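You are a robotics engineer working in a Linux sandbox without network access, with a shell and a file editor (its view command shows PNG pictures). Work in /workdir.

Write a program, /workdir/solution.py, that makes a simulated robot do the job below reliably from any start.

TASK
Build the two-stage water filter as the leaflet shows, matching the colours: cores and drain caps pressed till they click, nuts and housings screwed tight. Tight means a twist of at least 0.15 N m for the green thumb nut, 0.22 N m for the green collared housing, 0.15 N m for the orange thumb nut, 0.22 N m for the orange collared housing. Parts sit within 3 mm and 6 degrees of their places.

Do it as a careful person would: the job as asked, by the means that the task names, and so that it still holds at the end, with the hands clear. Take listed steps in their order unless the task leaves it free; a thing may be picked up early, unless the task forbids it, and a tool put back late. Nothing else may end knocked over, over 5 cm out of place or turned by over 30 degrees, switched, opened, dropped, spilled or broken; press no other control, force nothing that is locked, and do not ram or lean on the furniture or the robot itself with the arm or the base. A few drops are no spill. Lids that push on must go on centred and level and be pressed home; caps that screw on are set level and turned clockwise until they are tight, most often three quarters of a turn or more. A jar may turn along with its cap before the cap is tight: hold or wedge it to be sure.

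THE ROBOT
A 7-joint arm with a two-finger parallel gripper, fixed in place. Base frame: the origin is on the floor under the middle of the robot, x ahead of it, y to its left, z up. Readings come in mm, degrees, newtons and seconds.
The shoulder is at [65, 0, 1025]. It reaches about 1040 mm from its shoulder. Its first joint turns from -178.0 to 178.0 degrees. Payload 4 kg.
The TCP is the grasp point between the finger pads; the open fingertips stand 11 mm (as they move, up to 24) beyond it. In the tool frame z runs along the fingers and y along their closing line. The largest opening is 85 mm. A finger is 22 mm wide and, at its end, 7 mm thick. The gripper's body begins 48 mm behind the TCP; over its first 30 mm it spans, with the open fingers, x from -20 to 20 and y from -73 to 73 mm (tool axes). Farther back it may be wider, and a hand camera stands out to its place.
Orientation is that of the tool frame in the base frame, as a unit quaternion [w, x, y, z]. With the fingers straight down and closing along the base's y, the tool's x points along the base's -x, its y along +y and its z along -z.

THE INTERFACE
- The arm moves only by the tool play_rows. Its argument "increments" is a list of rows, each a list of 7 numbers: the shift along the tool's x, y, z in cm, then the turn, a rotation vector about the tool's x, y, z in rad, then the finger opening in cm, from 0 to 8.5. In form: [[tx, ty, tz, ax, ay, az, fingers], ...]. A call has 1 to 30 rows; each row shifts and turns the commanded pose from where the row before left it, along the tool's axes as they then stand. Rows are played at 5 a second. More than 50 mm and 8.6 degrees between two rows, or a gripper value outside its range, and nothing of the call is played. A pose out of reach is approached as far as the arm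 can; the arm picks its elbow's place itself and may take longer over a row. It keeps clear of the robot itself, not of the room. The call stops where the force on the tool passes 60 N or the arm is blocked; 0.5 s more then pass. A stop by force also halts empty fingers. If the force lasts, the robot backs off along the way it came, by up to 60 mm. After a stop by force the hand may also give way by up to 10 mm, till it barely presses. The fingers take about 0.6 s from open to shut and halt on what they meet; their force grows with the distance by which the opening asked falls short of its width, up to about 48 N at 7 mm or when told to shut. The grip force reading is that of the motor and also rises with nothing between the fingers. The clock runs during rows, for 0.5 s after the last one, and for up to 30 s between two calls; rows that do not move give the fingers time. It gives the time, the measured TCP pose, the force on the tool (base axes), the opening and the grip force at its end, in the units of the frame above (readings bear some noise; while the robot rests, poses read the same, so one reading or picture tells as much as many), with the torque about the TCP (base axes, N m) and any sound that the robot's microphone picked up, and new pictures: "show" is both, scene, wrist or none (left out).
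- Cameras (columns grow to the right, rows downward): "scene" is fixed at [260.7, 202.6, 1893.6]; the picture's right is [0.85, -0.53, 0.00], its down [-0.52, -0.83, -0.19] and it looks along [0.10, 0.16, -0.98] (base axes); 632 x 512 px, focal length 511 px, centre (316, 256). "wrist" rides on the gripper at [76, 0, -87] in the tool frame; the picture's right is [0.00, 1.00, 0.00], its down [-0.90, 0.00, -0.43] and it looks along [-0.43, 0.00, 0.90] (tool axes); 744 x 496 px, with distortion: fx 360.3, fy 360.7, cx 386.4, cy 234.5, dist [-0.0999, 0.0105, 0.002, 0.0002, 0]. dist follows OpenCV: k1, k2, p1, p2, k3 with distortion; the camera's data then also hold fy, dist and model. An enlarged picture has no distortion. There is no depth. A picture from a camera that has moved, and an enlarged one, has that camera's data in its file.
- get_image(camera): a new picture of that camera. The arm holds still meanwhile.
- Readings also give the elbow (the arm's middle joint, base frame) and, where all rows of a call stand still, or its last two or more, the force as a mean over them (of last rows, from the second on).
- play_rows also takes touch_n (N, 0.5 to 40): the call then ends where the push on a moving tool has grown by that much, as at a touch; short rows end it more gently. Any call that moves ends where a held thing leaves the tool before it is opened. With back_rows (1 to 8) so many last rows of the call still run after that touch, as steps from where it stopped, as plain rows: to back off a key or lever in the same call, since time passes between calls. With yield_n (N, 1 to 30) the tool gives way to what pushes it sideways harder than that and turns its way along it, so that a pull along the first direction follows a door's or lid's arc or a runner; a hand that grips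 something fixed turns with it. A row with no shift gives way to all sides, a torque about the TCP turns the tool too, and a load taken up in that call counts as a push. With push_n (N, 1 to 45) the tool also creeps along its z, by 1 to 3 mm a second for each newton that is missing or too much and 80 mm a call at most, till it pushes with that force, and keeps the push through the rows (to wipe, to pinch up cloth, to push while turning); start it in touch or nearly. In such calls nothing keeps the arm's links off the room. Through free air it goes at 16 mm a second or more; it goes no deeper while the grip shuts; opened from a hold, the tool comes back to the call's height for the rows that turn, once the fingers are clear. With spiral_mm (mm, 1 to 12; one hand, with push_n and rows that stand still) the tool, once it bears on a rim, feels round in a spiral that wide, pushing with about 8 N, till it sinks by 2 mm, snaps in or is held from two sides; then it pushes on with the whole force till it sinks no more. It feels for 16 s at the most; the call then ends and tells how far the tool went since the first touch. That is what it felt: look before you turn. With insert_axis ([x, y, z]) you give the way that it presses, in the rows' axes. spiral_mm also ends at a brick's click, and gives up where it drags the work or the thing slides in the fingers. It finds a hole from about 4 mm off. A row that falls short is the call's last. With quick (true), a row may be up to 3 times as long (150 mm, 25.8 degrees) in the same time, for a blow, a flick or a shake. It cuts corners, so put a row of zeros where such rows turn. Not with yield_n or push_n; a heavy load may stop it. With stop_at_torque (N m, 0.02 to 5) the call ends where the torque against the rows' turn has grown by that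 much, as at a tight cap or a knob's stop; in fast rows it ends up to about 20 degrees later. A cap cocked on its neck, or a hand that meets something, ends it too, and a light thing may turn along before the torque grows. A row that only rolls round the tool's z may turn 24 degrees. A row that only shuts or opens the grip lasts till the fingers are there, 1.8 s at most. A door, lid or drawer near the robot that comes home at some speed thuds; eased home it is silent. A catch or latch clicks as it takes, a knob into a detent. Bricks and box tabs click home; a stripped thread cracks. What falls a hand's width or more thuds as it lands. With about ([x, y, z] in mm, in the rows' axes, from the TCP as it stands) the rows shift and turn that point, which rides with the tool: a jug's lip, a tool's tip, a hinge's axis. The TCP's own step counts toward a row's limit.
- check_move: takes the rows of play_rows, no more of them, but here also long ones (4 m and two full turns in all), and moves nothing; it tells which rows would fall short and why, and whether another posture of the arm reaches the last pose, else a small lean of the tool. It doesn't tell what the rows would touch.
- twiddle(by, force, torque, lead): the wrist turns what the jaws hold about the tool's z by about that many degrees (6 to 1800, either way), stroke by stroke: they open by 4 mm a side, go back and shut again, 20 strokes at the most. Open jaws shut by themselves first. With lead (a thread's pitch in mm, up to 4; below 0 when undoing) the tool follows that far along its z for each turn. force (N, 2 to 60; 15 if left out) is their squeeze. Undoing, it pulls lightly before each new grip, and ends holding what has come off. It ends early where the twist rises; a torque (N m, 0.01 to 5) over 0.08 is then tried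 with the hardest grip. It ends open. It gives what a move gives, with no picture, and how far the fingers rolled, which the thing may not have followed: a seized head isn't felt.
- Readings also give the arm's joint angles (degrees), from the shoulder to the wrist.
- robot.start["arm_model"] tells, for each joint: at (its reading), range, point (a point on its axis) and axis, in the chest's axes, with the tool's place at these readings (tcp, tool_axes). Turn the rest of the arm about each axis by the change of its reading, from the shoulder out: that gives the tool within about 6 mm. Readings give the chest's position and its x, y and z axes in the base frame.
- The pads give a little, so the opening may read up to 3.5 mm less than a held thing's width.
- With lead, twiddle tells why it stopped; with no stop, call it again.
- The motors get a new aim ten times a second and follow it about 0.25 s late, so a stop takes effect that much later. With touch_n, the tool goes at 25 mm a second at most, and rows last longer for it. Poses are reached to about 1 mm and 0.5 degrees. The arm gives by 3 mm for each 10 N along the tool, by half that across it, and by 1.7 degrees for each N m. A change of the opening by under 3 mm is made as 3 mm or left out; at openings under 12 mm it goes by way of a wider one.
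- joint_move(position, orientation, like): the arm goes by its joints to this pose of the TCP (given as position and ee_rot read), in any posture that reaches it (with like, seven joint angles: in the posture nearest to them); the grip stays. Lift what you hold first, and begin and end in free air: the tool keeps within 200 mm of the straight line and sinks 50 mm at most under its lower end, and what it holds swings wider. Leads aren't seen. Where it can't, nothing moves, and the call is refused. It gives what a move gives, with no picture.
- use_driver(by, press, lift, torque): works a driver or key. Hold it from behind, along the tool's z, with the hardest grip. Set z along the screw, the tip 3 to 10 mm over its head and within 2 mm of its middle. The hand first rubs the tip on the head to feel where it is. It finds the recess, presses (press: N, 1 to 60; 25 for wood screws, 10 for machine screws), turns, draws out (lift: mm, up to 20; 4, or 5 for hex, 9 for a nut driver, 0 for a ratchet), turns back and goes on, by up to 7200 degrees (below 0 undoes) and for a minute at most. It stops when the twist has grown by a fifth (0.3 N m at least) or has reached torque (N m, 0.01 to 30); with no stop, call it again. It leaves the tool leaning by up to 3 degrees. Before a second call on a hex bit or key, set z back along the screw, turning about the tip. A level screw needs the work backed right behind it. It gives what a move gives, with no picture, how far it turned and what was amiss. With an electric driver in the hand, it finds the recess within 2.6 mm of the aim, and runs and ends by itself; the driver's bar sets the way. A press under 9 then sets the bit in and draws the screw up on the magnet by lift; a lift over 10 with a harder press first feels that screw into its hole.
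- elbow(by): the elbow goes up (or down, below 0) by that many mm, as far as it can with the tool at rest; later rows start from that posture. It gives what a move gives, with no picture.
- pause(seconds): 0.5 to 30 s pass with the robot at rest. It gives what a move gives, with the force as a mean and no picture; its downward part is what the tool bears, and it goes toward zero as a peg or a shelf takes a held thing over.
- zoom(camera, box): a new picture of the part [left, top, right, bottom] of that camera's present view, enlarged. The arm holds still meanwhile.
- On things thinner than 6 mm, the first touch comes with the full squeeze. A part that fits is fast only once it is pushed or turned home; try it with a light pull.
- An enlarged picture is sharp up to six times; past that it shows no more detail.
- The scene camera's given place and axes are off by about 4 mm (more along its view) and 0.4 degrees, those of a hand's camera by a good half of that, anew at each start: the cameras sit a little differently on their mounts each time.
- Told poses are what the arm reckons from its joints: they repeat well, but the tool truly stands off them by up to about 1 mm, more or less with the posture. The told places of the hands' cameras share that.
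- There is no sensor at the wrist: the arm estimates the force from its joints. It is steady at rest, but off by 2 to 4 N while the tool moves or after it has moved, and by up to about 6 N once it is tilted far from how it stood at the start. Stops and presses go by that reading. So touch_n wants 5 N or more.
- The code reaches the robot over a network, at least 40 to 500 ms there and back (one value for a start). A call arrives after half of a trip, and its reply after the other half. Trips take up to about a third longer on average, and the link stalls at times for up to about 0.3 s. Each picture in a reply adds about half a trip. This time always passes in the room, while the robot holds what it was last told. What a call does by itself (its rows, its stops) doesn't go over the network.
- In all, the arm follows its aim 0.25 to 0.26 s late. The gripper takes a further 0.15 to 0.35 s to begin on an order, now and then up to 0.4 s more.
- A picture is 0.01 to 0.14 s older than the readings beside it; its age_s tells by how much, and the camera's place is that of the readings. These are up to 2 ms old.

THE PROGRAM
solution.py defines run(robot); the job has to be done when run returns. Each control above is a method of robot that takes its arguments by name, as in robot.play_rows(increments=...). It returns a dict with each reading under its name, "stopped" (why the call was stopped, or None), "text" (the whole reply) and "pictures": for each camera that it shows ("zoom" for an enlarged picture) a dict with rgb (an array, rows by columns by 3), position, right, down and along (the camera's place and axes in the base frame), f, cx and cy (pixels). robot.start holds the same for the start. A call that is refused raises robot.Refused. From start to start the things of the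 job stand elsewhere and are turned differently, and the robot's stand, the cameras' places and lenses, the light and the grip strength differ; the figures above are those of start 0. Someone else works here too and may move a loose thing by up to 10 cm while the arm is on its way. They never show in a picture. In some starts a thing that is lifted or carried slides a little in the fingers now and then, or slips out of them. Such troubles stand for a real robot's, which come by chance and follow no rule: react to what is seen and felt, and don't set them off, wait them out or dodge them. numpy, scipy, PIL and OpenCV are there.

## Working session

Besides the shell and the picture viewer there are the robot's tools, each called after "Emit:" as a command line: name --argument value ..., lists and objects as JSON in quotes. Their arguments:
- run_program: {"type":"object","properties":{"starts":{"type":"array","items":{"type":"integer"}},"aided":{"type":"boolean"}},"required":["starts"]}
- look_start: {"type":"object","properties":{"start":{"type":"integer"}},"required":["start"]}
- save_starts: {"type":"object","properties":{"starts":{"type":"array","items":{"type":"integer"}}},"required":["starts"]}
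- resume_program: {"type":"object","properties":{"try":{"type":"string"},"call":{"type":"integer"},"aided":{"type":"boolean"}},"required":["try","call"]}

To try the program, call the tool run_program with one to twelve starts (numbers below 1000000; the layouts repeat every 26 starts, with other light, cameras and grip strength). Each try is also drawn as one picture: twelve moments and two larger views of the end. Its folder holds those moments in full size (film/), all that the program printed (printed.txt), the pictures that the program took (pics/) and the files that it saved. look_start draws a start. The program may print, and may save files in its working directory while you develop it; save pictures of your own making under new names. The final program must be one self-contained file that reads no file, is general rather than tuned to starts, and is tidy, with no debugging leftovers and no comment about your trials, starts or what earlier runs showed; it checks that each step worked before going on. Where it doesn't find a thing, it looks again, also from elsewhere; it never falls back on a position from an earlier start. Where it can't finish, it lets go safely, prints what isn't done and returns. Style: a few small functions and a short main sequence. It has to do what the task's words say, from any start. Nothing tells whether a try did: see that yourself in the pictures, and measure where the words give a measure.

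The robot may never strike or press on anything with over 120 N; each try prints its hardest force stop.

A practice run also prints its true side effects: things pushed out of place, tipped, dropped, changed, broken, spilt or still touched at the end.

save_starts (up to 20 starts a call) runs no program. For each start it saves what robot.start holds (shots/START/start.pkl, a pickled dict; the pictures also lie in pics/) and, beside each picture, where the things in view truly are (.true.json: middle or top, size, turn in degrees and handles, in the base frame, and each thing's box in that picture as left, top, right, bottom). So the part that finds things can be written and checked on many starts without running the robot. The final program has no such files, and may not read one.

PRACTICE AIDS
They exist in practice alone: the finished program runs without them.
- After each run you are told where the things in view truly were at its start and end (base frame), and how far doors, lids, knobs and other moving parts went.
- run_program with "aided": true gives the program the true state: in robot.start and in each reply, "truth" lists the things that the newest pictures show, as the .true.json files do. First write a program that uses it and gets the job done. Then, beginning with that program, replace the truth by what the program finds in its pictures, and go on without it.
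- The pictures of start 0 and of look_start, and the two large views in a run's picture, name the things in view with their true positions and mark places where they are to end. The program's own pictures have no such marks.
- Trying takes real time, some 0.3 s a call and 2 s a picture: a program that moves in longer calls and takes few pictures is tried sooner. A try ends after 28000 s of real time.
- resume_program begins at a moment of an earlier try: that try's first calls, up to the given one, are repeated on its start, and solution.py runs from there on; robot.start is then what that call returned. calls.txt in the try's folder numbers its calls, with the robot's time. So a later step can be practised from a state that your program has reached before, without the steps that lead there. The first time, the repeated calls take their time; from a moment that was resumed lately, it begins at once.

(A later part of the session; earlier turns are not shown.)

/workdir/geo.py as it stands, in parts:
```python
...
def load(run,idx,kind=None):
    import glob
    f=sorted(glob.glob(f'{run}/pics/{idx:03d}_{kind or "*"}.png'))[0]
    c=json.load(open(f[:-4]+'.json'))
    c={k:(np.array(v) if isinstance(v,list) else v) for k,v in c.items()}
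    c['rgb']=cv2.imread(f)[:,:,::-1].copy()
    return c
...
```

```bash
cd /workdir; cat src/c_vision.py src/c_wfind.py
```

```text
# ---------------------------------------------------------------- pictures

HUES = {"red": (-12, 13), "orange": (14, 30), "yellow": (37, 56), "green": (95, 160), "blue": (200, 232)}
SATURATIONS = {"red": 0.36, "orange": 0.45, "yellow": 0.5, "green": 0.3, "blue": 0.42}


class View:
    """A picture with its camera; mount corrects the camera's told pose."""

    def __init__(self, picture, mount=np.eye(4), hand=None):
        self.rgb, self.hand = picture["rgb"], hand
        self.told = pose_of(picture["position"], np.column_stack([picture[k] for k in ("right", "down", "along")]))
        self.pose = self.told @ mount
        self.eye = self.pose[:3, 3]
        self.focal = np.array([picture["f"], picture.get("fy", picture["f"])])
        self.centre = np.array([picture["cx"], picture["cy"]]) - 0.5
        self.distortion = picture.get("dist", np.zeros(5))
        self.size = np.array(self.rgb.shape[1::-1])

    def project(self, points):
        local = (points - self.eye) @ self.pose[:3, :3]
        x, y = (local[..., k] / np.maximum(local[..., 2], 1e-3) for k in (0, 1))
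        k1, k2, p1, p2, _ = self.distortion
        r2 = np.minimum(x * x + y * y, 4.0)
        radial = 1 + k1 * r2 + k2 * r2 * r2
        bent = np.stack([x * radial + 2 * p1 * x * y + p2 * (r2 + 2 * x * x),
                         y * radial + 2 * p2 * x * y + p1 * (r2 + 2 * y * y)], axis=-1)
        return bent * self.focal + self.centre

    def on_level(self, pixels, z):
        """The points at height z that these pixels show."""
        flat = ((np.reshape(pixels, (-1, 1, 2)) - self.centre) / self.focal).astype(float)
        flat = cv2.undistortPoints(flat, np.eye(3), np.asarray(self.distortion, float))[:, 0]
        rays = np.column_stack([flat, np.ones(len(flat))]) @ self.pose[:3, :3].T
        return self.eye + rays * (z - self.eye[2]) / np.minimum(rays[:, 2:], -1e-3)

    def pixels_per_mm(self, points):
        return self.focal[0] / np.maximum((points - self.eye) @ self.pose[:3, 2], 1.0)

    def frames(self, points, margin=2):
        pixels = self.project(points)
        return np.all((pixels > margin) & (pixels < self.size - 1 - margin), axis=-1)

    def shows(self, points):
        """Which points lie in the picture and not behind the hand."""
        return self.frames(points) & ~hidden_by_hand(points, self.eye, *self.hand) if self.hand else self.frames(points)


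def ramp(values, middle, width):
    return np.clip((values - middle) / width + 0.5, 0, 1)


def hsv_layers(rgb):
    return cv2.split(cv2.cvtColor(cv2.GaussianBlur(rgb.astype(np.float32), (0, 0), 0.7), cv2.COLOR_RGB2HSV))


def hue_mask(layers, colour):
    """How surely each pixel has this colour, from 0 to 1."""
    hue, saturation, value = layers
    low, high = HUES[colour]
    in_hue = (high - low) / 2 - np.abs(wrap(hue - (low + high) / 2))
    return ramp(in_hue, 0, 4) * ramp(saturation, SATURATIONS[colour], 0.12) * ramp(value, 22, 15)


def sample(image, pixels):
    grid = pixels.reshape(-1, pixels.shape[-2], 2).astype(np.float32)
    values = cv2.remap(image, grid, None, cv2.INTER_LINEAR, borderMode=cv2.BORDER_REPLICATE)
    return values.reshape(pixels.shape[:-1] + image.shape[2:])


def hidden_by_hand(points, eye, tool, opening):
    """Which points lie behind a finger or the palm."""
    rays = points[:, None] + (eye - points)[:, None] * np.linspace(0, 0.95, 96)[:, None]
    x, y, z = np.moveaxis(carried(np.linalg.inv(tool), rays), -1, 0)
    back, out = finger_reach(opening) - z, np.abs(y) - opening / 2
    finger = (np.abs(x) < 12.5) & (back > -1.5) & (out > -1.2) & (out < 9 + 0.25 * back)
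    slit = np.interp(z, [-70, finger_reach(opening) - 42], [5, opening / 2 - 1]) * (z > -46)
    links = (np.abs(x) < 21) & (back > 36) & (np.abs(y) >= slit) & (np.abs(y) < 76)
    return (finger | links).any(axis=1)


def hidden_by_itself(kind, points, eye):
    """Which points, in the part's own frame, lie behind the part."""
    rays = points[:, None] + unit(eye - points)[:, None] * np.geomspace(0.7, 100, 40)[:, None]
    height, radius = rays[..., 2], np.hypot(rays[..., 0], rays[..., 1])
    hidden = np.zeros(len(points), bool)
    for low, high, outer in kind.solids + kind.glass:
        inner = kind.bore if kind.bore and low == 0 else -1
        hidden |= ((height > low + 0.15) & (height < high - 0.15) & (radius < outer - 0.15)
                   & (radius > inner + 0.15)).any(axis=1)
    return hidden


def visible_edges(kind, pose, eye):
    """Points on the rims and outlines of a part that the eye sees, with their directions."""
    eye = carried(np.linalg.inv(pose), eye)
    points, tangents = [], []
    rims = [(height, r) for low, high, r in kind.solids for height in (low, high)]
    rims += [(height, kind.bore) for height in kind.solids[0][:2] if kind.bore]
    for height, r in rims:
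        spokes = circle(int(np.clip(5 * r, 24, 110)))
        points.append(spokes * r + height * Z)
        tangents.append(np.cross(Z, spokes))
    for low, high, r in kind.solids:
        heights = np.arange(low + 1, high - 0.5, 1.0)[:, None]
        beside = np.degrees(np.arccos(min(1.0, r / max(np.hypot(*eye[:2]), 1e-6))))
        for side in (-1, 1) if beside > 30 else ():
            points.append(turn(Z, heading(eye) + side * beside)[:, 0] * r + heights * Z)
            tangents.append(np.tile(Z, (len(heights), 1)))
    points, tangents = np.concatenate(points), np.concatenate(tangents)
    seen = ~hidden_by_itself(kind, points, eye)
    return carried(pose, points[seen]), tangents[seen] @ pose[:3, :3].T


def edge_strengths(view, features, points, normals, offsets):
    """How clear an edge the picture has at these offsets (mm) across each point's edge, from 0 to 1."""
    scale = view.pixels_per_mm(points)[:, None, None]
    pixels = view.project(points)[:, None] + normals[:, None] * offsets[:, None] * scale
    half = normals[:, None] * np.maximum(0.22 * scale, 1.1)
    contrast = np.sum((sample(features, pixels + half) - sample(features, pixels - half)) ** 2, axis=-1)
    return contrast / (contrast + 0.2 ** 2) + 0.03 * np.sqrt(contrast)


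def best_blend(strengths, offsets, slopes, start, spread):
    """The blend of movements that lays the most points on edges, by a narrowing random search."""
    random = np.random.default_rng(0)
    rows, step = np.arange(len(slopes)), offsets[1] - offsets[0]
    mean, covariance = np.zeros(len(start)), np.eye(len(start)) * spread ** 2
    for count in (4000, 1000, 600, 400, 400, 300, 300):
        tries = random.multivariate_normal(mean, covariance, count)
        tries[0] = mean
        index = np.clip(np.rint((tries @ slopes.T - offsets[0]) / step), 0, len(offsets) - 1).astype(int)
        scores = strengths[rows, index].mean(axis=1) - 0.004 * np.sum((tries + start) ** 2, axis=1)
        best = tries[np.argsort(-scores)[:25]]
        mean = best[0]
        covariance = 1.3 * (best - mean).T @ (best - mean) / len(best) + 1e-9 * np.eye(len(start))
    return mean


def fit(view, kind, pose, shifts, turns=()):
    """Moves a part's model onto its edges in the picture.

    shifts (mm) and turns (axis times degrees) are the ways in which it may move, each as long as
    it is likely to be. Gives the pose and the share of the model's edges that the picture shows.
    """
    pixel = 1 / view.pixels_per_mm(pose[:3, 3])
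    layers = np.log(cv2.GaussianBlur(view.rgb.astype(np.float32), (0, 0), max(0.6, 0.08 / pixel)) + 8)
    features = np.dstack([layers, 0.5 * hue_mask(hsv_layers(view.rgb), kind.colour)]) if kind.colour in HUES else layers
    moves = np.array([[*s, 0, 0, 0] for s in shifts] + [[0, 0, 0, *np.radians(t)] for t in turns])
    blend, share = np.zeros(len(moves)), 0.0
    for spread, slack in ((1.0, 0.7), (0.4, 0.4), (0.2, 0.25), (0.1, 0.15)):
        pivot = carried(pose, Z * kind.length / 2)
        points, tangents = visible_edges(kind, pose, view.eye)
        seen = view.shows(points)
        if seen.sum() < 30:
            return pose, 0.0
        points, tangents = points[seen], tangents[seen]
        pixels = view.project(points)
        normals = unit(view.project(points + 0.1 * tangents) - pixels) @ [[0, 1], [-1, 0]]
        steps = moves[:, None, :3] + np.cross(moves[:, None, 3:], points - pivot)
        slopes = 100 * np.sum((view.project(points + 0.01 * steps) - pixels) * normals, axis=-1).T
        slopes /= view.pixels_per_mm(points)[:, None]
        span = 1.5 + 2.5 * spread * np.linalg.norm(slopes, axis=1).max()
        offsets = np.arange(-span, span, max(0.04, slack / 4))
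        sharp = edge_strengths(view, features, points, normals, offsets)
        strengths = ndimage.gaussian_filter1d(sharp, slack / (offsets[1] - offsets[0]), axis=1)
        change = best_blend(strengths / np.percentile(strengths.max(axis=1), 80), offsets, slopes, blend, spread)
        blend += change
        move = change @ moves
        pose = shifted(swung(pose, Rotation.from_rotvec(move[3:]).as_matrix(), pivot), move[:3])
        near = np.abs(offsets - (slopes @ change)[:, None]) < 0.35
        share = np.mean((sharp * near).max(axis=1) > 0.3)
    return pose, share


# ---------------------------------------------------------------- finding parts

class Chart:
    """A view redrawn as a map of the table round a point, with a mask for each colour."""
    CELLS = 800

    def __init__(self, view, focus):
        self.view, self.level = view, focus[2]
        self.cell = 2.4 * np.linalg.norm(focus - view.eye) / self.CELLS
        self.corner = focus[:2] - self.cell * self.CELLS / 2
        grid = self.points(np.dstack(np.meshgrid(np.arange(self.CELLS), np.arange(self.CELLS))))
        self.framed = view.frames(grid)
        rgb = sample(view.rgb, view.project(grid)).astype(np.float32)
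        layers = _, saturation, value = hsv_layers(rgb)
        self.masks = {colour: hue_mask(layers, colour) * self.framed for colour in HUES}
        red, _, blue = cv2.split(np.log(cv2.GaussianBlur(rgb, (0, 0), 1.2) + 4))
        pale = self.framed & (saturation < 0.3) & (value > 50)
        warmth = red - blue - (np.percentile((red - blue)[pale], 20) if pale.any() else 0)
        lighter, darker = (cv2.morphologyEx(np.log(value + 4), way, self.square(44))
                           for way in (cv2.MORPH_TOPHAT, cv2.MORPH_BLACKHAT))
        plain = ramp(warmth, 0.05, 0.06) * ramp(-saturation, -0.42, 0.1) * self.framed
        self.masks["white"] = plain * ramp(lighter, 0.2, 0.12)
        self.masks["black"] = plain * ramp(darker, 0.38, 0.2)
        self.masks["paper"] = pale * ramp(warmth, 0.12, 0.04) * (value > np.median(value[self.framed]))
        self.masks["wood"] = self.framed * ramp(warmth, 0.5, 0.1)

    def square(self, side):
        return np.ones((int(side / self.cell) | 1,) * 2, np.uint8)

    def points(self, cells):
        flat = self.corner + np.asarray(cells) * self.cell
        return np.concatenate([flat, np.full_like(flat[..., :1], self.level)], axis=-1)

    def cells(self, points):
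        """Where points show on the map."""
        eye = self.view.eye
        flat = eye[:2] + (points[..., :2] - eye[:2]) * (eye[2] - self.level) / np.maximum(eye[2] - points[..., 2:], 1)
        return (flat - self.corner) / self.cell

    def behind(self, cell, z):
        """The point at height z that shows in a cell."""
        eye = self.view.eye
        return eye + (self.points(cell) - eye) * (eye[2] - z) / (eye[2] - self.level)

    def silhouette(self, kind, pose):
        """The coloured area of a part as a small image, and the cell of that image's corner."""
        spokes = circle(20)
        cells = self.cells(hull_points(kind, pose, 5))
        corner = np.floor(cells.min(axis=0)).astype(int)
        image = np.zeros(np.ceil(cells.max(axis=0) - corner).astype(int)[::-1] + 1, np.uint8)

        def area(radius, *heights):
            outline = self.cells(carried(pose, np.concatenate([spokes * radius + Z * h for h in heights]))) - corner
            return cv2.fillConvexPoly(0 * image, cv2.convexHull((outline * 16).astype(np.int32)), 1, shift=4) > 0

        eye = carried(np.linalg.inv(pose), self.view.eye)[2]
        for body in sorted(kind.solids + kind.glass, key=lambda body: -max(body[0] - eye, eye - body[1])):
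            low, high, radius = body
            image[area(radius - self.cell / 2, low, high)] = body not in kind.glass
            if kind.bore and low == 0:
                image[area(kind.bore, low) & area(kind.bore, high)] = 0
        return image, corner

    def cover(self, kind, pose, widened=0):
        """Which cells a part colours."""
        image, corner = self.silhouette(kind, pose)
        return window(cv2.dilate(image, self.square(widened)), -corner, self.framed.shape)


def window(image, corner, shape):
    return cv2.warpAffine(image, np.array([[1.0, 0, -corner[0]], [0, 1, -corner[1]]]), tuple(map(int, shape[::-1])))


def best_match(chart, mask, box, kind, pose):
    """Slides a part's silhouette over a box of the mask: how well it fits where it fits best, and the pose there."""
    image, corner = chart.silhouette(kind, pose)
    halo = cv2.dilate(image, chart.square(9)) - image
    weights = (image / image.sum() - halo / halo.sum()).astype(np.float32)
    first = box[:2] - np.rint(ndimage.center_of_mass(image)[::-1]).astype(int)
    scores = cv2.matchTemplate(window(mask, first, box[:1:-1] + image.shape), weights, cv2.TM_CCORR)
    _, score, _, place = cv2.minMaxLoc(scores)
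    origin = chart.behind(chart.cells(pose[:3, 3]) + first + place - corner, pose[2, 3])
    return score, image.sum(), pose_of(origin, pose[:3, :3])


def refit(view, part, spread=2.0):
    """Lays a part that rests on a level top onto its edges; the score is the share of them that show."""
    turns = [2 * spread * Z] if part.tilt > 45 else []
    return Part(part.kind, *fit(view, part.kind, part.pose, [spread * X, spread * Y], turns))


def explain_patch(chart, patch, box, guesses, level):
    """Yields the parts whose silhouettes, one after the other, fit a patch of colour best."""
    centre = box[:2] + box[2:] / 2
    while patch.sum() * chart.cell ** 2 > 180:
        matches = [(*best_match(chart, patch, box, kind, pose), kind) for kind, rest in guesses
                   for towards in (range(0, 360 if len(kind.solids) > 1 else 180, 10) if rest[0] else [0])
                   for pose in [resting(chart.behind(centre, level + rest[1]), level, rest, towards)]]
        total = patch.sum()
        score, _, pose, kind = max(matches, key=lambda match: match[0] * min(1, match[1] / total) ** 0.2)
        if score < 0.52:
            return
        patch = patch * (1 - chart.cover(kind, pose, 7))
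        yield Part(kind, pose, score)


def find_parts(chart, guesses, level, allowed=lambda points: np.ones(len(points), bool)):
    """The parts that lie in full view on a level top, out of guesses (kind, rest). They are wiped off the chart."""
    found = []
    for colour in dict.fromkeys(kind.colour for kind, _ in guesses):
        mask, alike = chart.masks[colour], [guess for guess in guesses if guess[0].colour == colour]
        _, labels, boxes, _ = cv2.connectedComponentsWithStats(cv2.dilate((mask > 0.5).astype(np.uint8), chart.square(5)))
        for label, (*box, area) in enumerate(boxes):
            if not label or area * chart.cell ** 2 < 250 or max(box[2:]) * chart.cell > 400:
                continue
            patch = mask * (labels == label)
            if allowed(chart.points(np.argwhere(patch > 0.5)[::12, ::-1])).sum() * 12 * chart.cell ** 2 < 150:
                continue
            for guess in explain_patch(chart, patch, np.array(box), alike, level):
                if allowed(guess.middle[None])[0] and chart.view.shows(hull_points(guess.kind, guess.pose)).mean() > 0.9:
                    part = refit(chart.view, guess)
                    if part.score > 0.75 and part.score + guess.score > 1.54:
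                        part.guess=guess.score
                        found.append(part)
                        mask *= 1 - chart.cover(part.kind, part.pose, 7)
    return found
```

```bash
cd /workdir; cat src/d_reach.py src/d_sbench.py src/e_arm.py
```

```text
# ---------------------------------------------------------------- reach and room

UPPER_ARM, FOREARM, WRIST = 420.8, 314.3, 309.5


def wrist_of(pose):
    return pose[:3, 3] - WRIST * pose[:3, 2]


def joints_for(shoulder, pose):
    """The joint angles for a tool pose, with the elbow up."""
    wrist = wrist_of(pose) - shoulder
    bend = np.arccos(np.clip((wrist @ wrist - UPPER_ARM ** 2 - FOREARM ** 2) / (2 * UPPER_ARM * FOREARM), -1, 1))
    pitch = angle_between(wrist, Z) - np.degrees(np.arctan2(FOREARM * np.sin(bend), UPPER_ARM + FOREARM * np.cos(bend)))
    hand = (turn(Z, heading(wrist)) @ turn(Y, pitch + np.degrees(bend))).T @ pose[:3, :3] @ turn(Z, 180)
    return np.array([heading(wrist), pitch, 0, np.degrees(bend), -heading(hand[:, 2]),
                     angle_between(hand[:, 2], Z), heading(hand[2] * [-1, -1, 1])])


def in_reach(shoulder, pose, slack=0):
    """Whether the arm takes this pose well away from its limits and from a straight wrist."""
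    _, _, _, bend, twist, nod, roll = joints_for(shoulder, pose)
    return 24 - slack < bend < 132 + slack and abs(twist) < 125 + slack and 18 - slack < nod < 106 + slack \
        and abs(roll) < 158 + slack


def box_points(x, y, z, spacing):
    grids = [np.linspace(low, high, int(np.ceil((high - low) / spacing)) + 1) for low, high in (x, y, z)]
    points = np.stack(np.meshgrid(*grids), axis=-1).reshape(-1, 3)
    return points[np.isin(points[:, 0], x) | np.isin(points[:, 1], y) | np.isin(points[:, 2], z)]


def hand_points(opening):
    """Points on the outside of the hand, in the tool frame."""
    tip, half = finger_reach(opening), opening / 2
    finger = np.concatenate([box_points((-wide, wide), (half, half + thick), (tip - back, tip - back), 8)
                             for back, wide, thick in ((0, 11, 7.5), (10, 11, 13), (22, 12, 16), (36, 14, 22),
                                                       (50, 20, 36))])
    return np.concatenate([
        finger, finger * [1, -1, 1], box_points((-20, 20), (-73, 73), (-80, -48), 21),
        box_points((66, 98), (-15, 15), (-118, -84), 17), box_points((38, 80), (-45, 45), (-180, -125), 30),
        box_points((-57, -30), (-25, 25), (-120, -75), 27),
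        *(circle(14) * (38 if back < 130 else 47) - back * Z for back in range(75, 360, 28))])


def block(middle, along, half_length, half_width, top, rounding=0.0):
    """An obstacle that stands on the table: a box with rounded corners."""
    return [*middle[:2], along, half_length - rounding, half_width - rounding, rounding, top]


def part_blocks(kind, pose):
    flat, steep = np.hypot(*pose[:2, 2]), abs(pose[2, 2])
    return [block(middle, heading(pose[:3, 2]), half * flat + r * steep, r, middle[2] + half * steep + r * flat, r * steep)
            for low, high, r in kind.solids + kind.glass
            for half, middle in [((high - low) / 2, carried(pose, Z * (low + high) / 2))]]


def distances(points, blocks):
    """How far each point is from the nearest block; negative inside one."""
    x, y, along, half_length, half_width, rounding, top = np.array(blocks, float).T
    dx, dy = points[..., :1] - x, points[..., 1:2] - y
    cos, sin = np.cos(np.radians(along)), np.sin(np.radians(along))
    u, v = np.abs(dx * cos + dy * sin) - half_length, np.abs(dy * cos - dx * sin) - half_width
    beside = np.hypot(np.maximum(u, 0), np.maximum(v, 0)) + np.minimum(np.maximum(u, v), 0) - rounding
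    above = points[..., 2:] - top
    return (np.hypot(np.maximum(beside, 0), np.maximum(above, 0)) + np.minimum(np.maximum(beside, above), 0)).min(axis=-1)


def sweep(shoulder, start, goal, upright=False):
    """Poses from start to goal along which the wrist swings round the shoulder and never rolls past its stop."""
    def numbers(pose):
        wrist, (yaw, lean) = wrist_of(pose) - shoulder, yaw_and_lean(pose)
        return np.array([heading(wrist), np.hypot(*wrist[:2]), pose[2, 3], wrap(yaw - heading(wrist)), lean])

    def pose_at(azimuth, radius, z, yaw, lean):
        axes = tool_axes(azimuth + yaw, lean)
        return pose_of([*(shoulder + radius * turn(Z, azimuth)[:, 0] + WRIST * axes[:, 2])[:2], z], axes)

    first, last = numbers(start), numbers(goal)
    stops = [first, first * [1, 1, 1, 1, 0], last * [1, 1, 1, 1, 0], last] if upright else [first, last]
    poses = [start]
    for a, b in zip(stops, stops[1:]):
        count = int(np.linalg.norm((b - a) / [4.2, 42, 42, 7.5, 7.5])) + 1
        poses += [pose_at(*(a + (b - a) * k / count)) for k in range(1, count + 1)]
    return poses[:-1] + [goal]
# ---------------------------------------------------------------- the bench

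class Bench:
    """What is known of the table and of everything on it."""
    BOSS_HEIGHT, BOSS_SPACING = 60, 106
    PEG_HEIGHT, PEG_SPACING, STEP_HEIGHT = 18, 92, 21

    def __init__(self, table):
        self.table = table
        self.bosses, self.pegs = {}, []
        self.leaflet, self.stand = [], []
        self.loose, self.built = [], {stage: [] for stage in STAGES}

    @property
    def middle(self):
        return sum(self.bosses.values()) / 2

    def fixed_blocks(self, without=None):
        """The manifold, the leaflet, the stand and what is built, but for one stage."""
        along = heading(self.bosses["orange"] - self.bosses["green"])
        blocks = [block(self.middle, along, length, width, self.table + height)
                  for length, width, height in ((115, 50, 5), (87, 33, 44), (112, 15, 40))]
        for stage in set(STAGES) - {without}:
            blocks.append(block(self.bosses[stage], 0, 23, 23, self.bosses[stage][2], 23))
            blocks += [b for part in self.built[stage] for b in part_blocks(part.kind, part.pose)]
        return blocks + self.leaflet + self.stand

    def blocks(self, without=None):
        """All obstacles but one loose part or one stage."""
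        return self.fixed_blocks(without) + [b for part in self.loose if part is not without
                                             for b in part_blocks(part.kind, part.pose)]

    def in_sight(self, points, eye):
        """Which points no fixed thing hides from the eye."""
        rays = points[:, None] + unit(eye - points)[:, None] * np.geomspace(7, 240, 20)[:, None]
        return distances(rays, self.fixed_blocks()).min(axis=1) > 0

    def find_bosses(self, chart):
        found = find_parts(chart, [(kind, kind.rests[0]) for kind in BOSS.values()], self.table)
        for green, orange in itertools.product(*([part for part in found if part.kind is BOSS[s]] for s in STAGES)):
            if abs(np.linalg.norm(green.middle - orange.middle) - self.BOSS_SPACING) < 8:
                self.bosses = {part.kind.colour: carried(part.pose, Z * part.kind.length) for part in (green, orange)}
        return bool(self.bosses)

    def find_leaflet(self, charts):
        """The leaflet's foot is the straight near edge of the large patch of paper behind the manifold."""
        back = np.cross(Z, unit(self.bosses["orange"] - self.bosses["green"]))
        back *= np.sign(back @ (self.middle - charts[0].view.eye))
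        axes, paper = np.column_stack([np.cross(back, Z), back]), []
        for chart in charts:
            mask = cv2.morphologyEx((chart.masks["paper"] > 0.5).astype(np.uint8), cv2.MORPH_OPEN, chart.square(3))
            _, labels, boxes, centres = cv2.connectedComponentsWithStats(mask)
            large = (boxes[:, 4] * chart.cell ** 2 > 6000) & ((chart.points(centres) - self.middle) @ back > 110)
            paper.append((chart.points(np.argwhere(large[labels] & (labels > 0))[:, ::-1]) - self.middle) @ axes)
        paper = np.concatenate(paper)
        if len(paper) == 0:
            raise Trouble("the leaflet is not in sight")
        strips = np.rint(paper[:, 0] / 10)
        edge = np.array([[10 * strip, paper[strips == strip, 1].min()] for strip in np.unique(strips)])
        lines = [np.polyfit(*edge[[i, j]].T, 1) for i, j in itertools.combinations(range(len(edge)), 2) if j - i > 3]
        on_line = max((np.abs(np.polyval(line, edge[:, 0]) - edge[:, 1]) < 3 for line in lines if abs(line[0]) < 0.5), key=sum)
        line, across = np.polyfit(*edge[on_line].T, 1), edge[on_line, 0]
        first, last = (self.middle + axes @ [u, np.polyval(line, u)] for u in (across[0], across[-1]))
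        back, steps = np.cross(Z, unit(last - first)), (0, 10, 20, 35, 50, 70, 100, 130, 200)
        self.leaflet = [block((first + last) / 2 + back * (near + 100), heading(last - first),
                              np.linalg.norm(last - first) / 2 + 8, 100, self.table + 1.5 * min(far, 175))
                        for near, far in zip(steps, steps[1:])]

    def find_stand(self, chart, seals):
        """The stand is known by the two seals on its pegs; most of its wood lies behind them."""
        for first, second in itertools.combinations([seal.pose[:3, 3] for seal in seals], 2):
            if abs(np.linalg.norm(second - first) - self.PEG_SPACING) < 6:
                middle, along = (first + second) / 2, heading(second - first)
                back = max((turn(Z, along + side)[:, 0] for side in (-90, 90)), key=lambda back: sample(
                    chart.masks["wood"], chart.cells(middle + back * np.arange(45, 90, 3)[:, None])).mean())
                self.pegs = [first, second]
                self.stand = [block(middle + back * 27, along, 81, 66, self.table + 6),
                              block(middle + back * 67, along, 81, 26, self.table + 25),
                              *(block(peg, 0, 25, 25, self.table + self.STEP_HEIGHT, 25) for peg in self.pegs)]

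    def observe(self, chart, odd=()):
        """Brings the loose parts up to date. Kinds in odd are sought in unusual positions too."""
        eye = chart.view.eye
        seals = find_parts(chart, [(SEAL, SEAL.rests[0])], self.table + self.PEG_HEIGHT)
        self.find_stand(chart, seals)
        gone = [part for part in self.loose if self.is_gone(chart, part)]
        odd = {*odd, *(part.kind for part in self.loose if abs(part.tilt - part.kind.rests[0][0]) > 30)}
        found = seals
        for guesses in ([(kind, kind.rests[0]) for kind in LOOSE], [(kind, rest) for kind in odd for rest in kind.rests[1:]]):
            found += find_parts(chart, guesses, self.table, lambda points: self.in_sight(points, eye))
        self.loose = found + [old for old in self.loose if old not in gone and not any(
            new.kind is old.kind and np.linalg.norm(new.middle - old.middle) < 1.6 * new.kind.radius for new in found)]
        return found

    def is_gone(self, chart, part):
        """Whether a part's place is in plain view and bare of its colour."""
        if not (chart.view.shows(hull_points(part.kind, part.pose)).all()
                and self.in_sight(part.middle[None], chart.view.eye)[0]):
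            return False
        cover = chart.cover(part.kind, part.pose) > 0
        return cover.any() and chart.masks[part.kind.colour][cover].mean() < 0.35
# ---------------------------------------------------------------- the arm

class Arm:
    """Moves the tool to poses in the base frame and keeps the newest readings."""

    def __init__(self, robot):
        self.robot = robot
        self.mount = np.eye(4)
        axis, pitch_axis = robot.start["arm_model"]["point"][:2]
        self.shoulder = np.add(robot.start["chest position"], [*axis[:2], pitch_axis[2]])
        self.wide = robot.start["pictures"]["wrist"]
        self.note(robot.start)
        self.aim = self.pose
        self.opening = self.gap
        self.camera_in_tool = np.linalg.inv(self.pose) @ View(self.wide).told

    def note(self, reply):
        w, x, y, z = reply["ee_rot"]
        self.pose = pose_of(reply["position"], Rotation.from_quat([x, y, z, w]).as_matrix())
        self.gap = reply["finger_gap"]
        self.force = np.array(reply["wrist_force"])
        self.joints = np.array(reply["joint angles"])
        self.reply = reply
        return reply

    def row(self, step=np.eye(4)):
        return [*map(float, step[:3, 3] / 10), *map(float, Rotation.from_matrix(step[:3, :3]).as_rotvec()),
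                float(np.clip(self.opening, 0, 85) / 10)]

    def move(self, *poses, opening=None, step=45.0, rest=0, **options):
        """Goes through the poses in straight lines. Gives why it stopped early, or None."""
        if opening is not None:
            self.opening = opening
        aims, last = [], self.aim
        for pose in poses:
            shift = pose[:3, 3] - last[:3, 3]
            spin = Rotation.from_matrix(pose[:3, :3] @ last[:3, :3].T).as_rotvec()
            count = max(1, int(np.ceil(max(np.linalg.norm(shift) / step, np.degrees(np.linalg.norm(spin)) / 8))))
            aims += [pose_of(last[:3, 3] + shift * k / count,
                             Rotation.from_rotvec(spin * k / count).as_matrix() @ last[:3, :3])
                     for k in range(1, count + 1)]
            last = pose
        aims += [last] * rest
        for first in range(0, len(aims), 30):
            batch = aims[first:first + 30]
            rows = [self.row(np.linalg.inv(a) @ b) for a, b in zip([self.aim] + batch, batch)]
            self.note(self.robot.play_rows(increments=rows, show="none", **options))
            self.aim = batch[-1]
            if self.reply["stopped"]:
                self.aim = self.pose
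                break
        return self.reply["stopped"]

    def settle(self, pose, within=0.6):
        """Goes to a pose in free air and corrects what the arm misses it by."""
        for _ in range(4):
            stopped = self.move(pose, rest=1, step=15.0)
            if stopped or np.linalg.norm(self.pose[:3, 3] - pose[:3, 3]) < within:
                return stopped
            self.aim = pose_of((self.aim[:3, 3] + 2 * self.pose[:3, 3]) / 3, self.pose[:3, :3])
        return None

    def grip(self, opening):
        self.move(self.aim, opening=opening, rest=2)

    def look(self):
        return View(self.robot.get_image(camera="wrist")["pictures"]["wrist"], self.mount)

    def look_at(self, points):
        """An enlarged hand-camera picture that holds these points."""
        told = self.pose @ self.camera_in_tool
        lens = View({**self.wide, "position": told[:3, 3], "right": told[:3, 0], "down": told[:3, 1],
                     "along": told[:3, 2]}, self.mount)
        pixels = lens.project(points)
        half = lens.size / 2 * np.clip((np.ptp(pixels, axis=0) * 1.06 / lens.size).max(), 1 / 6, 0.9)
        middle = np.clip((pixels.min(axis=0) + pixels.max(axis=0)) / 2, half, lens.size - half)
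        box = [int(v) for v in (*(middle - half), *(middle + half))]
        return View(self.robot.zoom(camera="wrist", box=box)["pictures"]["zoom"], self.mount)

    @property
    def hand(self):
        return self.pose, self.gap
```

```bash
cd /workdir; cat dev.py expbase.py exp.py /tmp/lib.py /tmp/t.py; cat tools.py
```

```text
# ---- development hooks
import time as _time
_n=[0]
_fit=fit
def draw(view,kind,pose,hand=None,img=None,col=(255,0,255)):
    img=view.rgb[:,:,::-1].copy() if img is None else img
    P,_=visible_edges(kind,pose,view.eye)
    if hand: P=P[~hidden_by_hand(P,view.eye,*hand)]
    for u,v in view.project(P):
        if abs(u)<5000 and abs(v)<5000: cv2.circle(img,(int(round(u)),int(round(v))),1,col,-1)
    return img
def say(a,tag):
    r=a.reply
    print(tag,'t',r['t'],'p',a.pose[:3,3],'d',np.round(a.pose[:3,3]-a.aim[:3,3],1),'F',r['wrist_force'],'M',r['moment'],'gap',r['finger_gap'],r['gripper_force'],'q',np.round(a.joints).astype(int),(r['stopped'] or '').replace('the force on the tool changed by as much as was asked; the commanded pose now lies on the row\x27s line, as far along as the tool got','TOUCH')[:300],[ (k,v) for k,v in r.items() if k not in ('t','position','ee_rot','wrist_force','moment','finger_gap','gripper_force','joint angles','elbow','chest position','chest axes','stopped','text','pictures','truth','mean force','arm_model') and 'joints allow' not in k and 'stopped in' not in k])
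def fitd(view,kind,pose,shifts,turns=(),hand=None):
    t=_time.process_time()
    p,s=_fit(view,kind,pose,shifts,turns,hand)
    _n[0]+=1
    img=draw(view,kind,p,hand)
    cv2.putText(img,f'{_n[0]} {kind.name} {s:.2f}',(5,22),0,.7,(0,255,255),2)
    cv2.imwrite(f'fit_{_n[0]:03d}.jpg',img)
    print('   fit',_n[0],kind.name,np.round(p[:3,3],2),np.round(p[:3,2],3),'moved',np.round(p[:3,3]-pose[:3,3],2),'share %.2f'%s,'%.2fs'%(_time.process_time()-t))
    return p,s
def truth(a,name):
    for t in a.robot.get_image(camera='scene').get('truth',[]):
        if name in t['name']: print('   TRUE',t['name'],t['centre'],t['yaw'],t['tilt'],t['foot_top_z'])
B={'green':np.array([448.18,451.37,800]),'orange':np.array([522.95,376.1,800])}
def start(robot):
    np.set_printoptions(suppress=True,linewidth=200)
    if 'wrist' not in robot.start['pictures']: robot.start['pictures'].update(robot.get_image(camera='wrist')['pictures'])
    a=Arm(robot)
    a.mount=pose_of([1.91,-.32,-1.4],Rotation.from_rotvec(np.radians([-.41,.124,-.018])).as_matrix())
    return a
def inhand(a,kind,held,tilt=3):
    R=a.pose[:3,:3]
    p,s=fitd(a.look_at(hull_points(kind,a.pose@held,6)),kind,a.pose@held,[2*R[:,0],.5*R[:,1],2*R[:,2]],[tilt*R[:,1],.7*R[:,0],.7*R[:,2]][:3 if kind.form in('core','housing') else 2],hand=a.hand)
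    h=np.linalg.inv(a.pose)@p; print('      in hand',np.round(h[:3,3],2),np.round(h[:3,2],3),'was',np.round(held[:3,3],2),np.round(held[:3,2],3))
    return h
def upright(a,held,base):
    p=a.pose@held; ax=np.cross(p[:3,2],Z)
    T=swung(a.pose,turn(ax,angle_between(p[:3,2],Z)) if np.linalg.norm(ax)>1e-6 else np.eye(3),p[:3,3])
    return shifted(T,base-p[:3,3])
def lying(pos,hd,tilt): return pose_of(pos,turn(Z,hd)@turn(Y,tilt))
import pickle
def run(robot):
    a=start(robot); a.mount=np.eye(4)
    sc=View(robot.start['pictures']['scene']); mid=sc.on_level(sc.centre,740)[0]; az=heading(mid-a.shoulder)
    out=[]
    for k,d in enumerate((36,0,-36) if heading(a.pose[:3,3]-a.shoulder)>az else (-36,0,36)):
        T=pose_of([*(a.shoulder+470*turn(Z,az+d)[:,0])[:2],1090],tool_axes(az+d,28))
        a.move(*sweep(a.shoulder,a.aim,T)[1:],rest=2,opening=85); say(a,'view')
        if k==0:
            x,y,z,w=Rotation.from_matrix(T[:3,:3]).as_quat()
            a.note(robot.joint_move(position=list(T[:3,3]),orientation=[w,x,y,z],like=list(joints_for(a.shoulder,T)))); a.aim=a.pose; say(a,'jm')
        r=robot.get_image(camera='wrist'); out.append(dict(pic=r['pictures']['wrist'],truth=r['truth'],pose=a.pose,gap=a.gap))
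    pickle.dump(out,open('survey.pkl','wb'))
    names={t['name'] for o in out for t in o['truth']}
    print(len(names))
import glob,pickle,time,sys
for f in sorted(glob.glob('/workdir/src/*.py')): exec(open(f).read())
np.set_printoptions(suppress=True,linewidth=220,precision=1)
exec(open('/tmp/lib.py').read())
import collections
NAME={'housing seal':'black seal','white felt pad':'white disc','black carbon disc':'black disc','yellow strainer disc':'yellow disc','blue softener ring':'blue disc','green core tube':'green core','orange core tube':'orange core','green thumb nut':'green nut','orange thumb nut':'orange nut','green collared housing':'green housing','orange collared housing':'orange housing','red drain cap':'red cap'}
ims=[]
for s in map(int,sys.argv[1:]):
    O=pickle.load(open(f'runs/016_start{s}/survey.pkl','rb')); O=[O[1],O[0],O[2]]
    V=[View(o['pic'],hand=(o['pose'],o['gap'])) for o in O]
    C=[Chart(v,v.on_level(v.centre,745)[0]) for v in V]
    b=Bench(740); t0=time.time()
    any(b.find_bosses(c) for c in C); b.find_leaflet(C)
    for c in C:
        F=b.observe(c); print('   ',[(p.kind.name,round(p.guess,2),round(p.score,2)) for p in F if p.guess<.72 or p.score<.9])
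    print(s,'t %.1f'%(time.time()-t0),len(b.loose),dict(collections.Counter(p.kind.name for p in b.loose)))
    err=[]
    for t in O[0]['truth']:
        P=[p for p in b.loose if p.kind.name==NAME[t['name']]]
        if not P: print('MISSING',t['name']); continue
        p=min(P,key=lambda p:np.linalg.norm(p.middle-t['centre'])); err.append(round(float(np.linalg.norm(p.middle-t['centre']))))
        if p.tilt>45: err.append(('hd',round(wrap(heading(p.pose[:3,2])-t['yaw']))))
    print('   err',err)
    c=C[0]; v=V[0]; gx,gy=np.meshgrid(np.arange(-450,450,1.5),np.arange(350,-250,-1.5)); u=unit(b.bosses['orange']-b.bosses['green']); P=b.middle*[1,1,0]+gx[...,None]*u+gy[...,None]*np.cross(Z,u)+741*Z
    im=sample(v.rgb,v.project(P))[:,:,::-1].copy(); d=distances(P,b.blocks()); im[(d>0)&(d<1.6)]=(255,0,255); ims.append(im)
ims+=[ims[0]*0]*(-len(ims)%3)
cv2.imwrite('/tmp/m.png',np.vstack([np.hstack(ims[k:k+3]) for k in range(0,len(ims),3)]))
import sys
from PIL import Image
def montage(files,out,cols=3,scale=1.0):
    ims=[Image.open(f).convert('RGB') for f in files]
    w=int(max(i.width for i in ims)*scale);h=int(max(i.height for i in ims)*scale)
    rows=(len(ims)+cols-1)//cols
    M=Image.new('RGB',(w*cols,h*rows))
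    for k,i in enumerate(ims): M.paste(i.resize((int(i.width*scale),int(i.height*scale)),Image.LANCZOS),((k%cols)*w,(k//cols)*h))
    M.save(out)
if __name__=='__main__':
    montage(sys.argv[4:],sys.argv[1],int(sys.argv[2]),float(sys.argv[3]))
```

```bash
cd /workdir; sed -n '/^def calibrate/,/^def /p' runs/006_start0/solution.py; ls runs; ls shots; python3 - <<'E'
exec(open('/tmp/lib.py').read())
ims=[]
for s in (1,2):
    O=pickle.load(open(f'runs/016_start{s}/survey.pkl','rb'))
    ims.append(np.hstack([o['pic']['rgb'][:,:,::-1] for o in O]))
cv2.imwrite('/tmp/m.png',cv2.resize(np.vstack(ims),None,fx=.8,fy=.8))
E
```

```text
def calibrate(arm,bosses):
    mid=(bosses['green']+bosses['orange'])/2; az=heading(mid-[65,0,0]); sights=[]
    for yaw,h in ((110,75),(0,75),(-110,75),(-110,150),(0,150),(110,150)):
        R=tool_axes(az+yaw)
        arm.move(pose_of(mid+Z*h,R),rest=2,opening=85)
        v=arm.look_at(np.concatenate([hull_points(BOSS[c],pose_of(bosses[c]-16*Z),8) for c in STAGES]))
        for k,c in enumerate(STAGES):
            p,s=fitd(v,BOSS[c],pose_of(bosses[c]-16*Z),[4*X,4*Y,3*Z],hand=arm.hand)
            sights.append((k,v.told,carried(np.linalg.inv(v.pose),p[:3,3]+16*Z)))
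    arm.move(pose_of(mid+Z*150,tool_axes(az)))
    arm.move(pose_of(bosses['green']+Z*35,tool_axes(az)),opening=15,rest=3)
    arm.move(pose_of(bosses['green']+Z*15,tool_axes(az)),step=2,touch_n=7); say(arm,'touch')
    top=arm.pose[2,3]-finger_reach(arm.gap)
    arm.move(shifted(arm.aim,Z*60))
    def res(x):
        M=pose_of(x[:3],Rotation.from_rotvec(np.radians(x[3:6])).as_matrix())
        out=[x[:3]/2.5*.15,x[3:6]/.3*.15]
        for k,told,loc in sights:
            e=carried(np.linalg.inv(told@M),np.array([*x[6+2*k:8+2*k],top]))-loc*x[10]
            d=unit(loc); out.append(e-.7*d*(e@d))
        return np.concatenate(out)
    s=optimize.least_squares(res,[0]*6+[*bosses['green'][:2],*bosses['orange'][:2],1])
    print('cal',np.round(s.x,3),top); print(np.round(s.fun[6:].reshape(-1,3),2))
    x=s.x; arm.mount=pose_of(x[:3],Rotation.from_rotvec(np.radians(x[3:6])).as_matrix())
    return {c:np.array([*x[6+2*k:8+2*k],top]) for k,c in enumerate(STAGES)}
def run(robot):
002_start0
003_start0
004_start0
005_start0
006_start0
007_start0
008_start0
009_start0
010_start0
011_start0
012_start2
012_start7
013_start2
014_start2
014_start7
015_start2
015_start3
015_start7
016_start0
016_start1
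016_start2
016_start3
016_start4
016_start5
0
1
10
11
12
2
3
4
5
6
7
8
9
```

View /tmp/m.png

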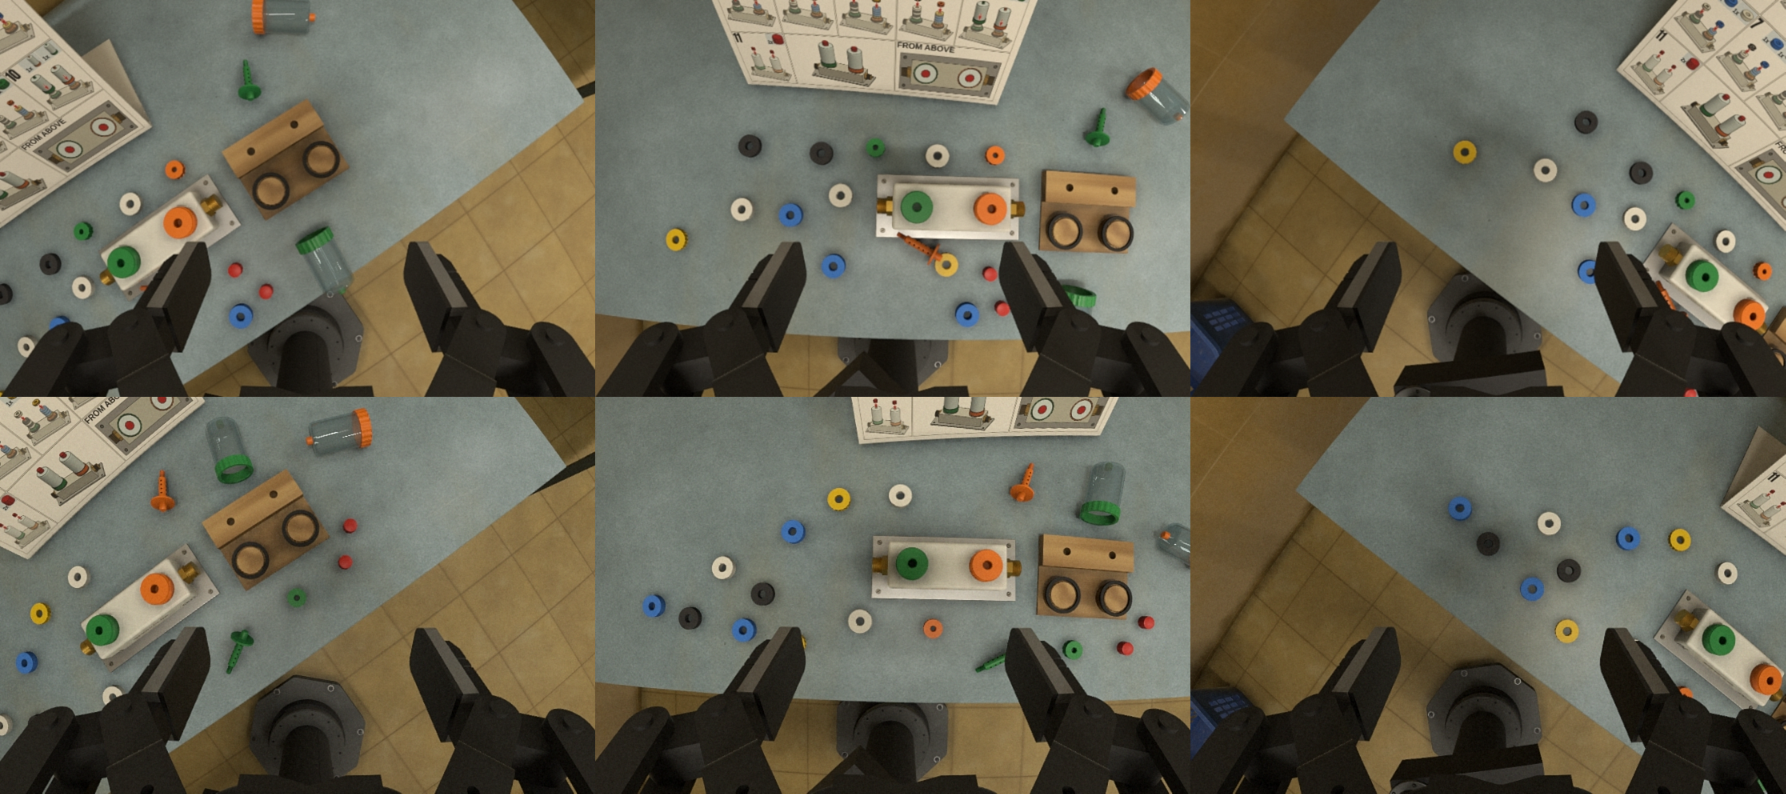

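```bash
cd /workdir; python3 - <<'E'
import re
p='src/d_sbench.py'; s=open(p).read()
s=s.replace("back *= np.sign(back @ (self.middle - charts[0].view.eye))","back *= np.sign(back @ self.middle)")
open(p,'w').write(s)
E
python3 /tmp/t.py 0 1 2 3 4 5
```

```text
    []
    []
    []
0 t 4.9 20 {'black seal': 2, 'green housing': 1, 'green nut': 1, 'orange housing': 1, 'orange core': 1, 'blue disc': 3, 'yellow disc': 2, 'red cap': 2, 'white disc': 3, 'black disc': 2, 'green core': 1, 'orange nut': 1}
   err [3, 2, 2, 2, 3, 4, 3, 2, 3, 2, 6, 6, 4, ('hd', -36), 6, 4, ('hd', 0), 4]
    [('black seal', 0.71, np.float64(1.0))]
    [('black seal', 0.66, np.float64(1.0))]
    []
1 t 5.0 20 {'green nut': 1, 'orange nut': 1, 'white disc': 3, 'black disc': 2, 'blue disc': 3, 'yellow disc': 2, 'black seal': 2, 'green housing': 1, 'green core': 1, 'orange housing': 1, 'red cap': 2, 'orange core': 1}
   err [5, 6, 5, 5, 5, 5, 5, 5, 5, 5, 4, 5, 5, ('hd', 66), 6, 4, ('hd', 0), 5]
    []
    []
    [('black disc', 0.69, np.float64(1.0)), ('black disc', 0.72, np.float64(0.96))]
2 t 5.0 20 {'white disc': 3, 'black disc': 2, 'blue disc': 3, 'yellow disc': 2, 'black seal': 2, 'green nut': 1, 'green core': 1, 'green housing': 1, 'orange housing': 1, 'orange core': 1, 'red cap': 2, 'orange nut': 1}
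   err [1, 1, 2, 5, 1, 3, 1, 2, 3, 3, 2, 4, 2, ('hd', -66), 1, 2, ('hd', 0), 1]
    [('black seal', 0.6, np.float64(1.0)), ('black seal', 0.65, np.float64(1.0))]
    [('black seal', 0.67, np.float64(1.0)), ('black seal', 0.67, np.float64(1.0)), ('orange housing', 0.67, np.float64(0.97))]
    []
3 t 4.8 20 {'white disc': 3, 'black disc': 2, 'blue disc': 3, 'yellow disc': 2, 'red cap': 2, 'black seal': 2, 'green housing': 1, 'green core': 1, 'orange housing': 1, 'orange core': 1, 'green nut': 1, 'orange nut': 1}
   err [4, 4, 3, 6, 5, 4, 4, 6, 6, 5, 7, 7, 3, ('hd', -66), 3, 3, ('hd', 0), 4]
    [('red cap', 0.72, np.float64(1.0))]
    [('white disc', 0.67, np.float64(1.0)), ('yellow disc', 0.72, np.float64(1.0))]
    []
4 t 4.8 20 {'black seal': 2, 'green core': 1, 'green housing': 1, 'orange housing': 1, 'orange nut': 1, 'yellow disc': 2, 'red cap': 2, 'green nut': 1, 'orange core': 1, 'white disc': 3, 'black disc': 2, 'blue disc': 3}
   err [3, 1, 2, 3, 2, 2, 4, 4, 4, 2, 2, 2, 4, ('hd', 66), 3, 2, ('hd', -2), 3]
    []
    [('black seal', 0.7, np.float64(1.0))]
    []
5 t 4.3 19 {'white disc': 3, 'black disc': 2, 'blue disc': 3, 'yellow disc': 2, 'red cap': 2, 'black seal': 1, 'green housing': 1, 'green core': 1, 'orange nut': 1, 'orange housing': 1, 'green nut': 1, 'orange core': 1}
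   err [88, 5, 8, 8, 6, 12, 6, 11, 7, 7, 8, 4, ('hd', 66), 7, 6, ('hd', 2), 10, 5, ('hd', 35)]
```

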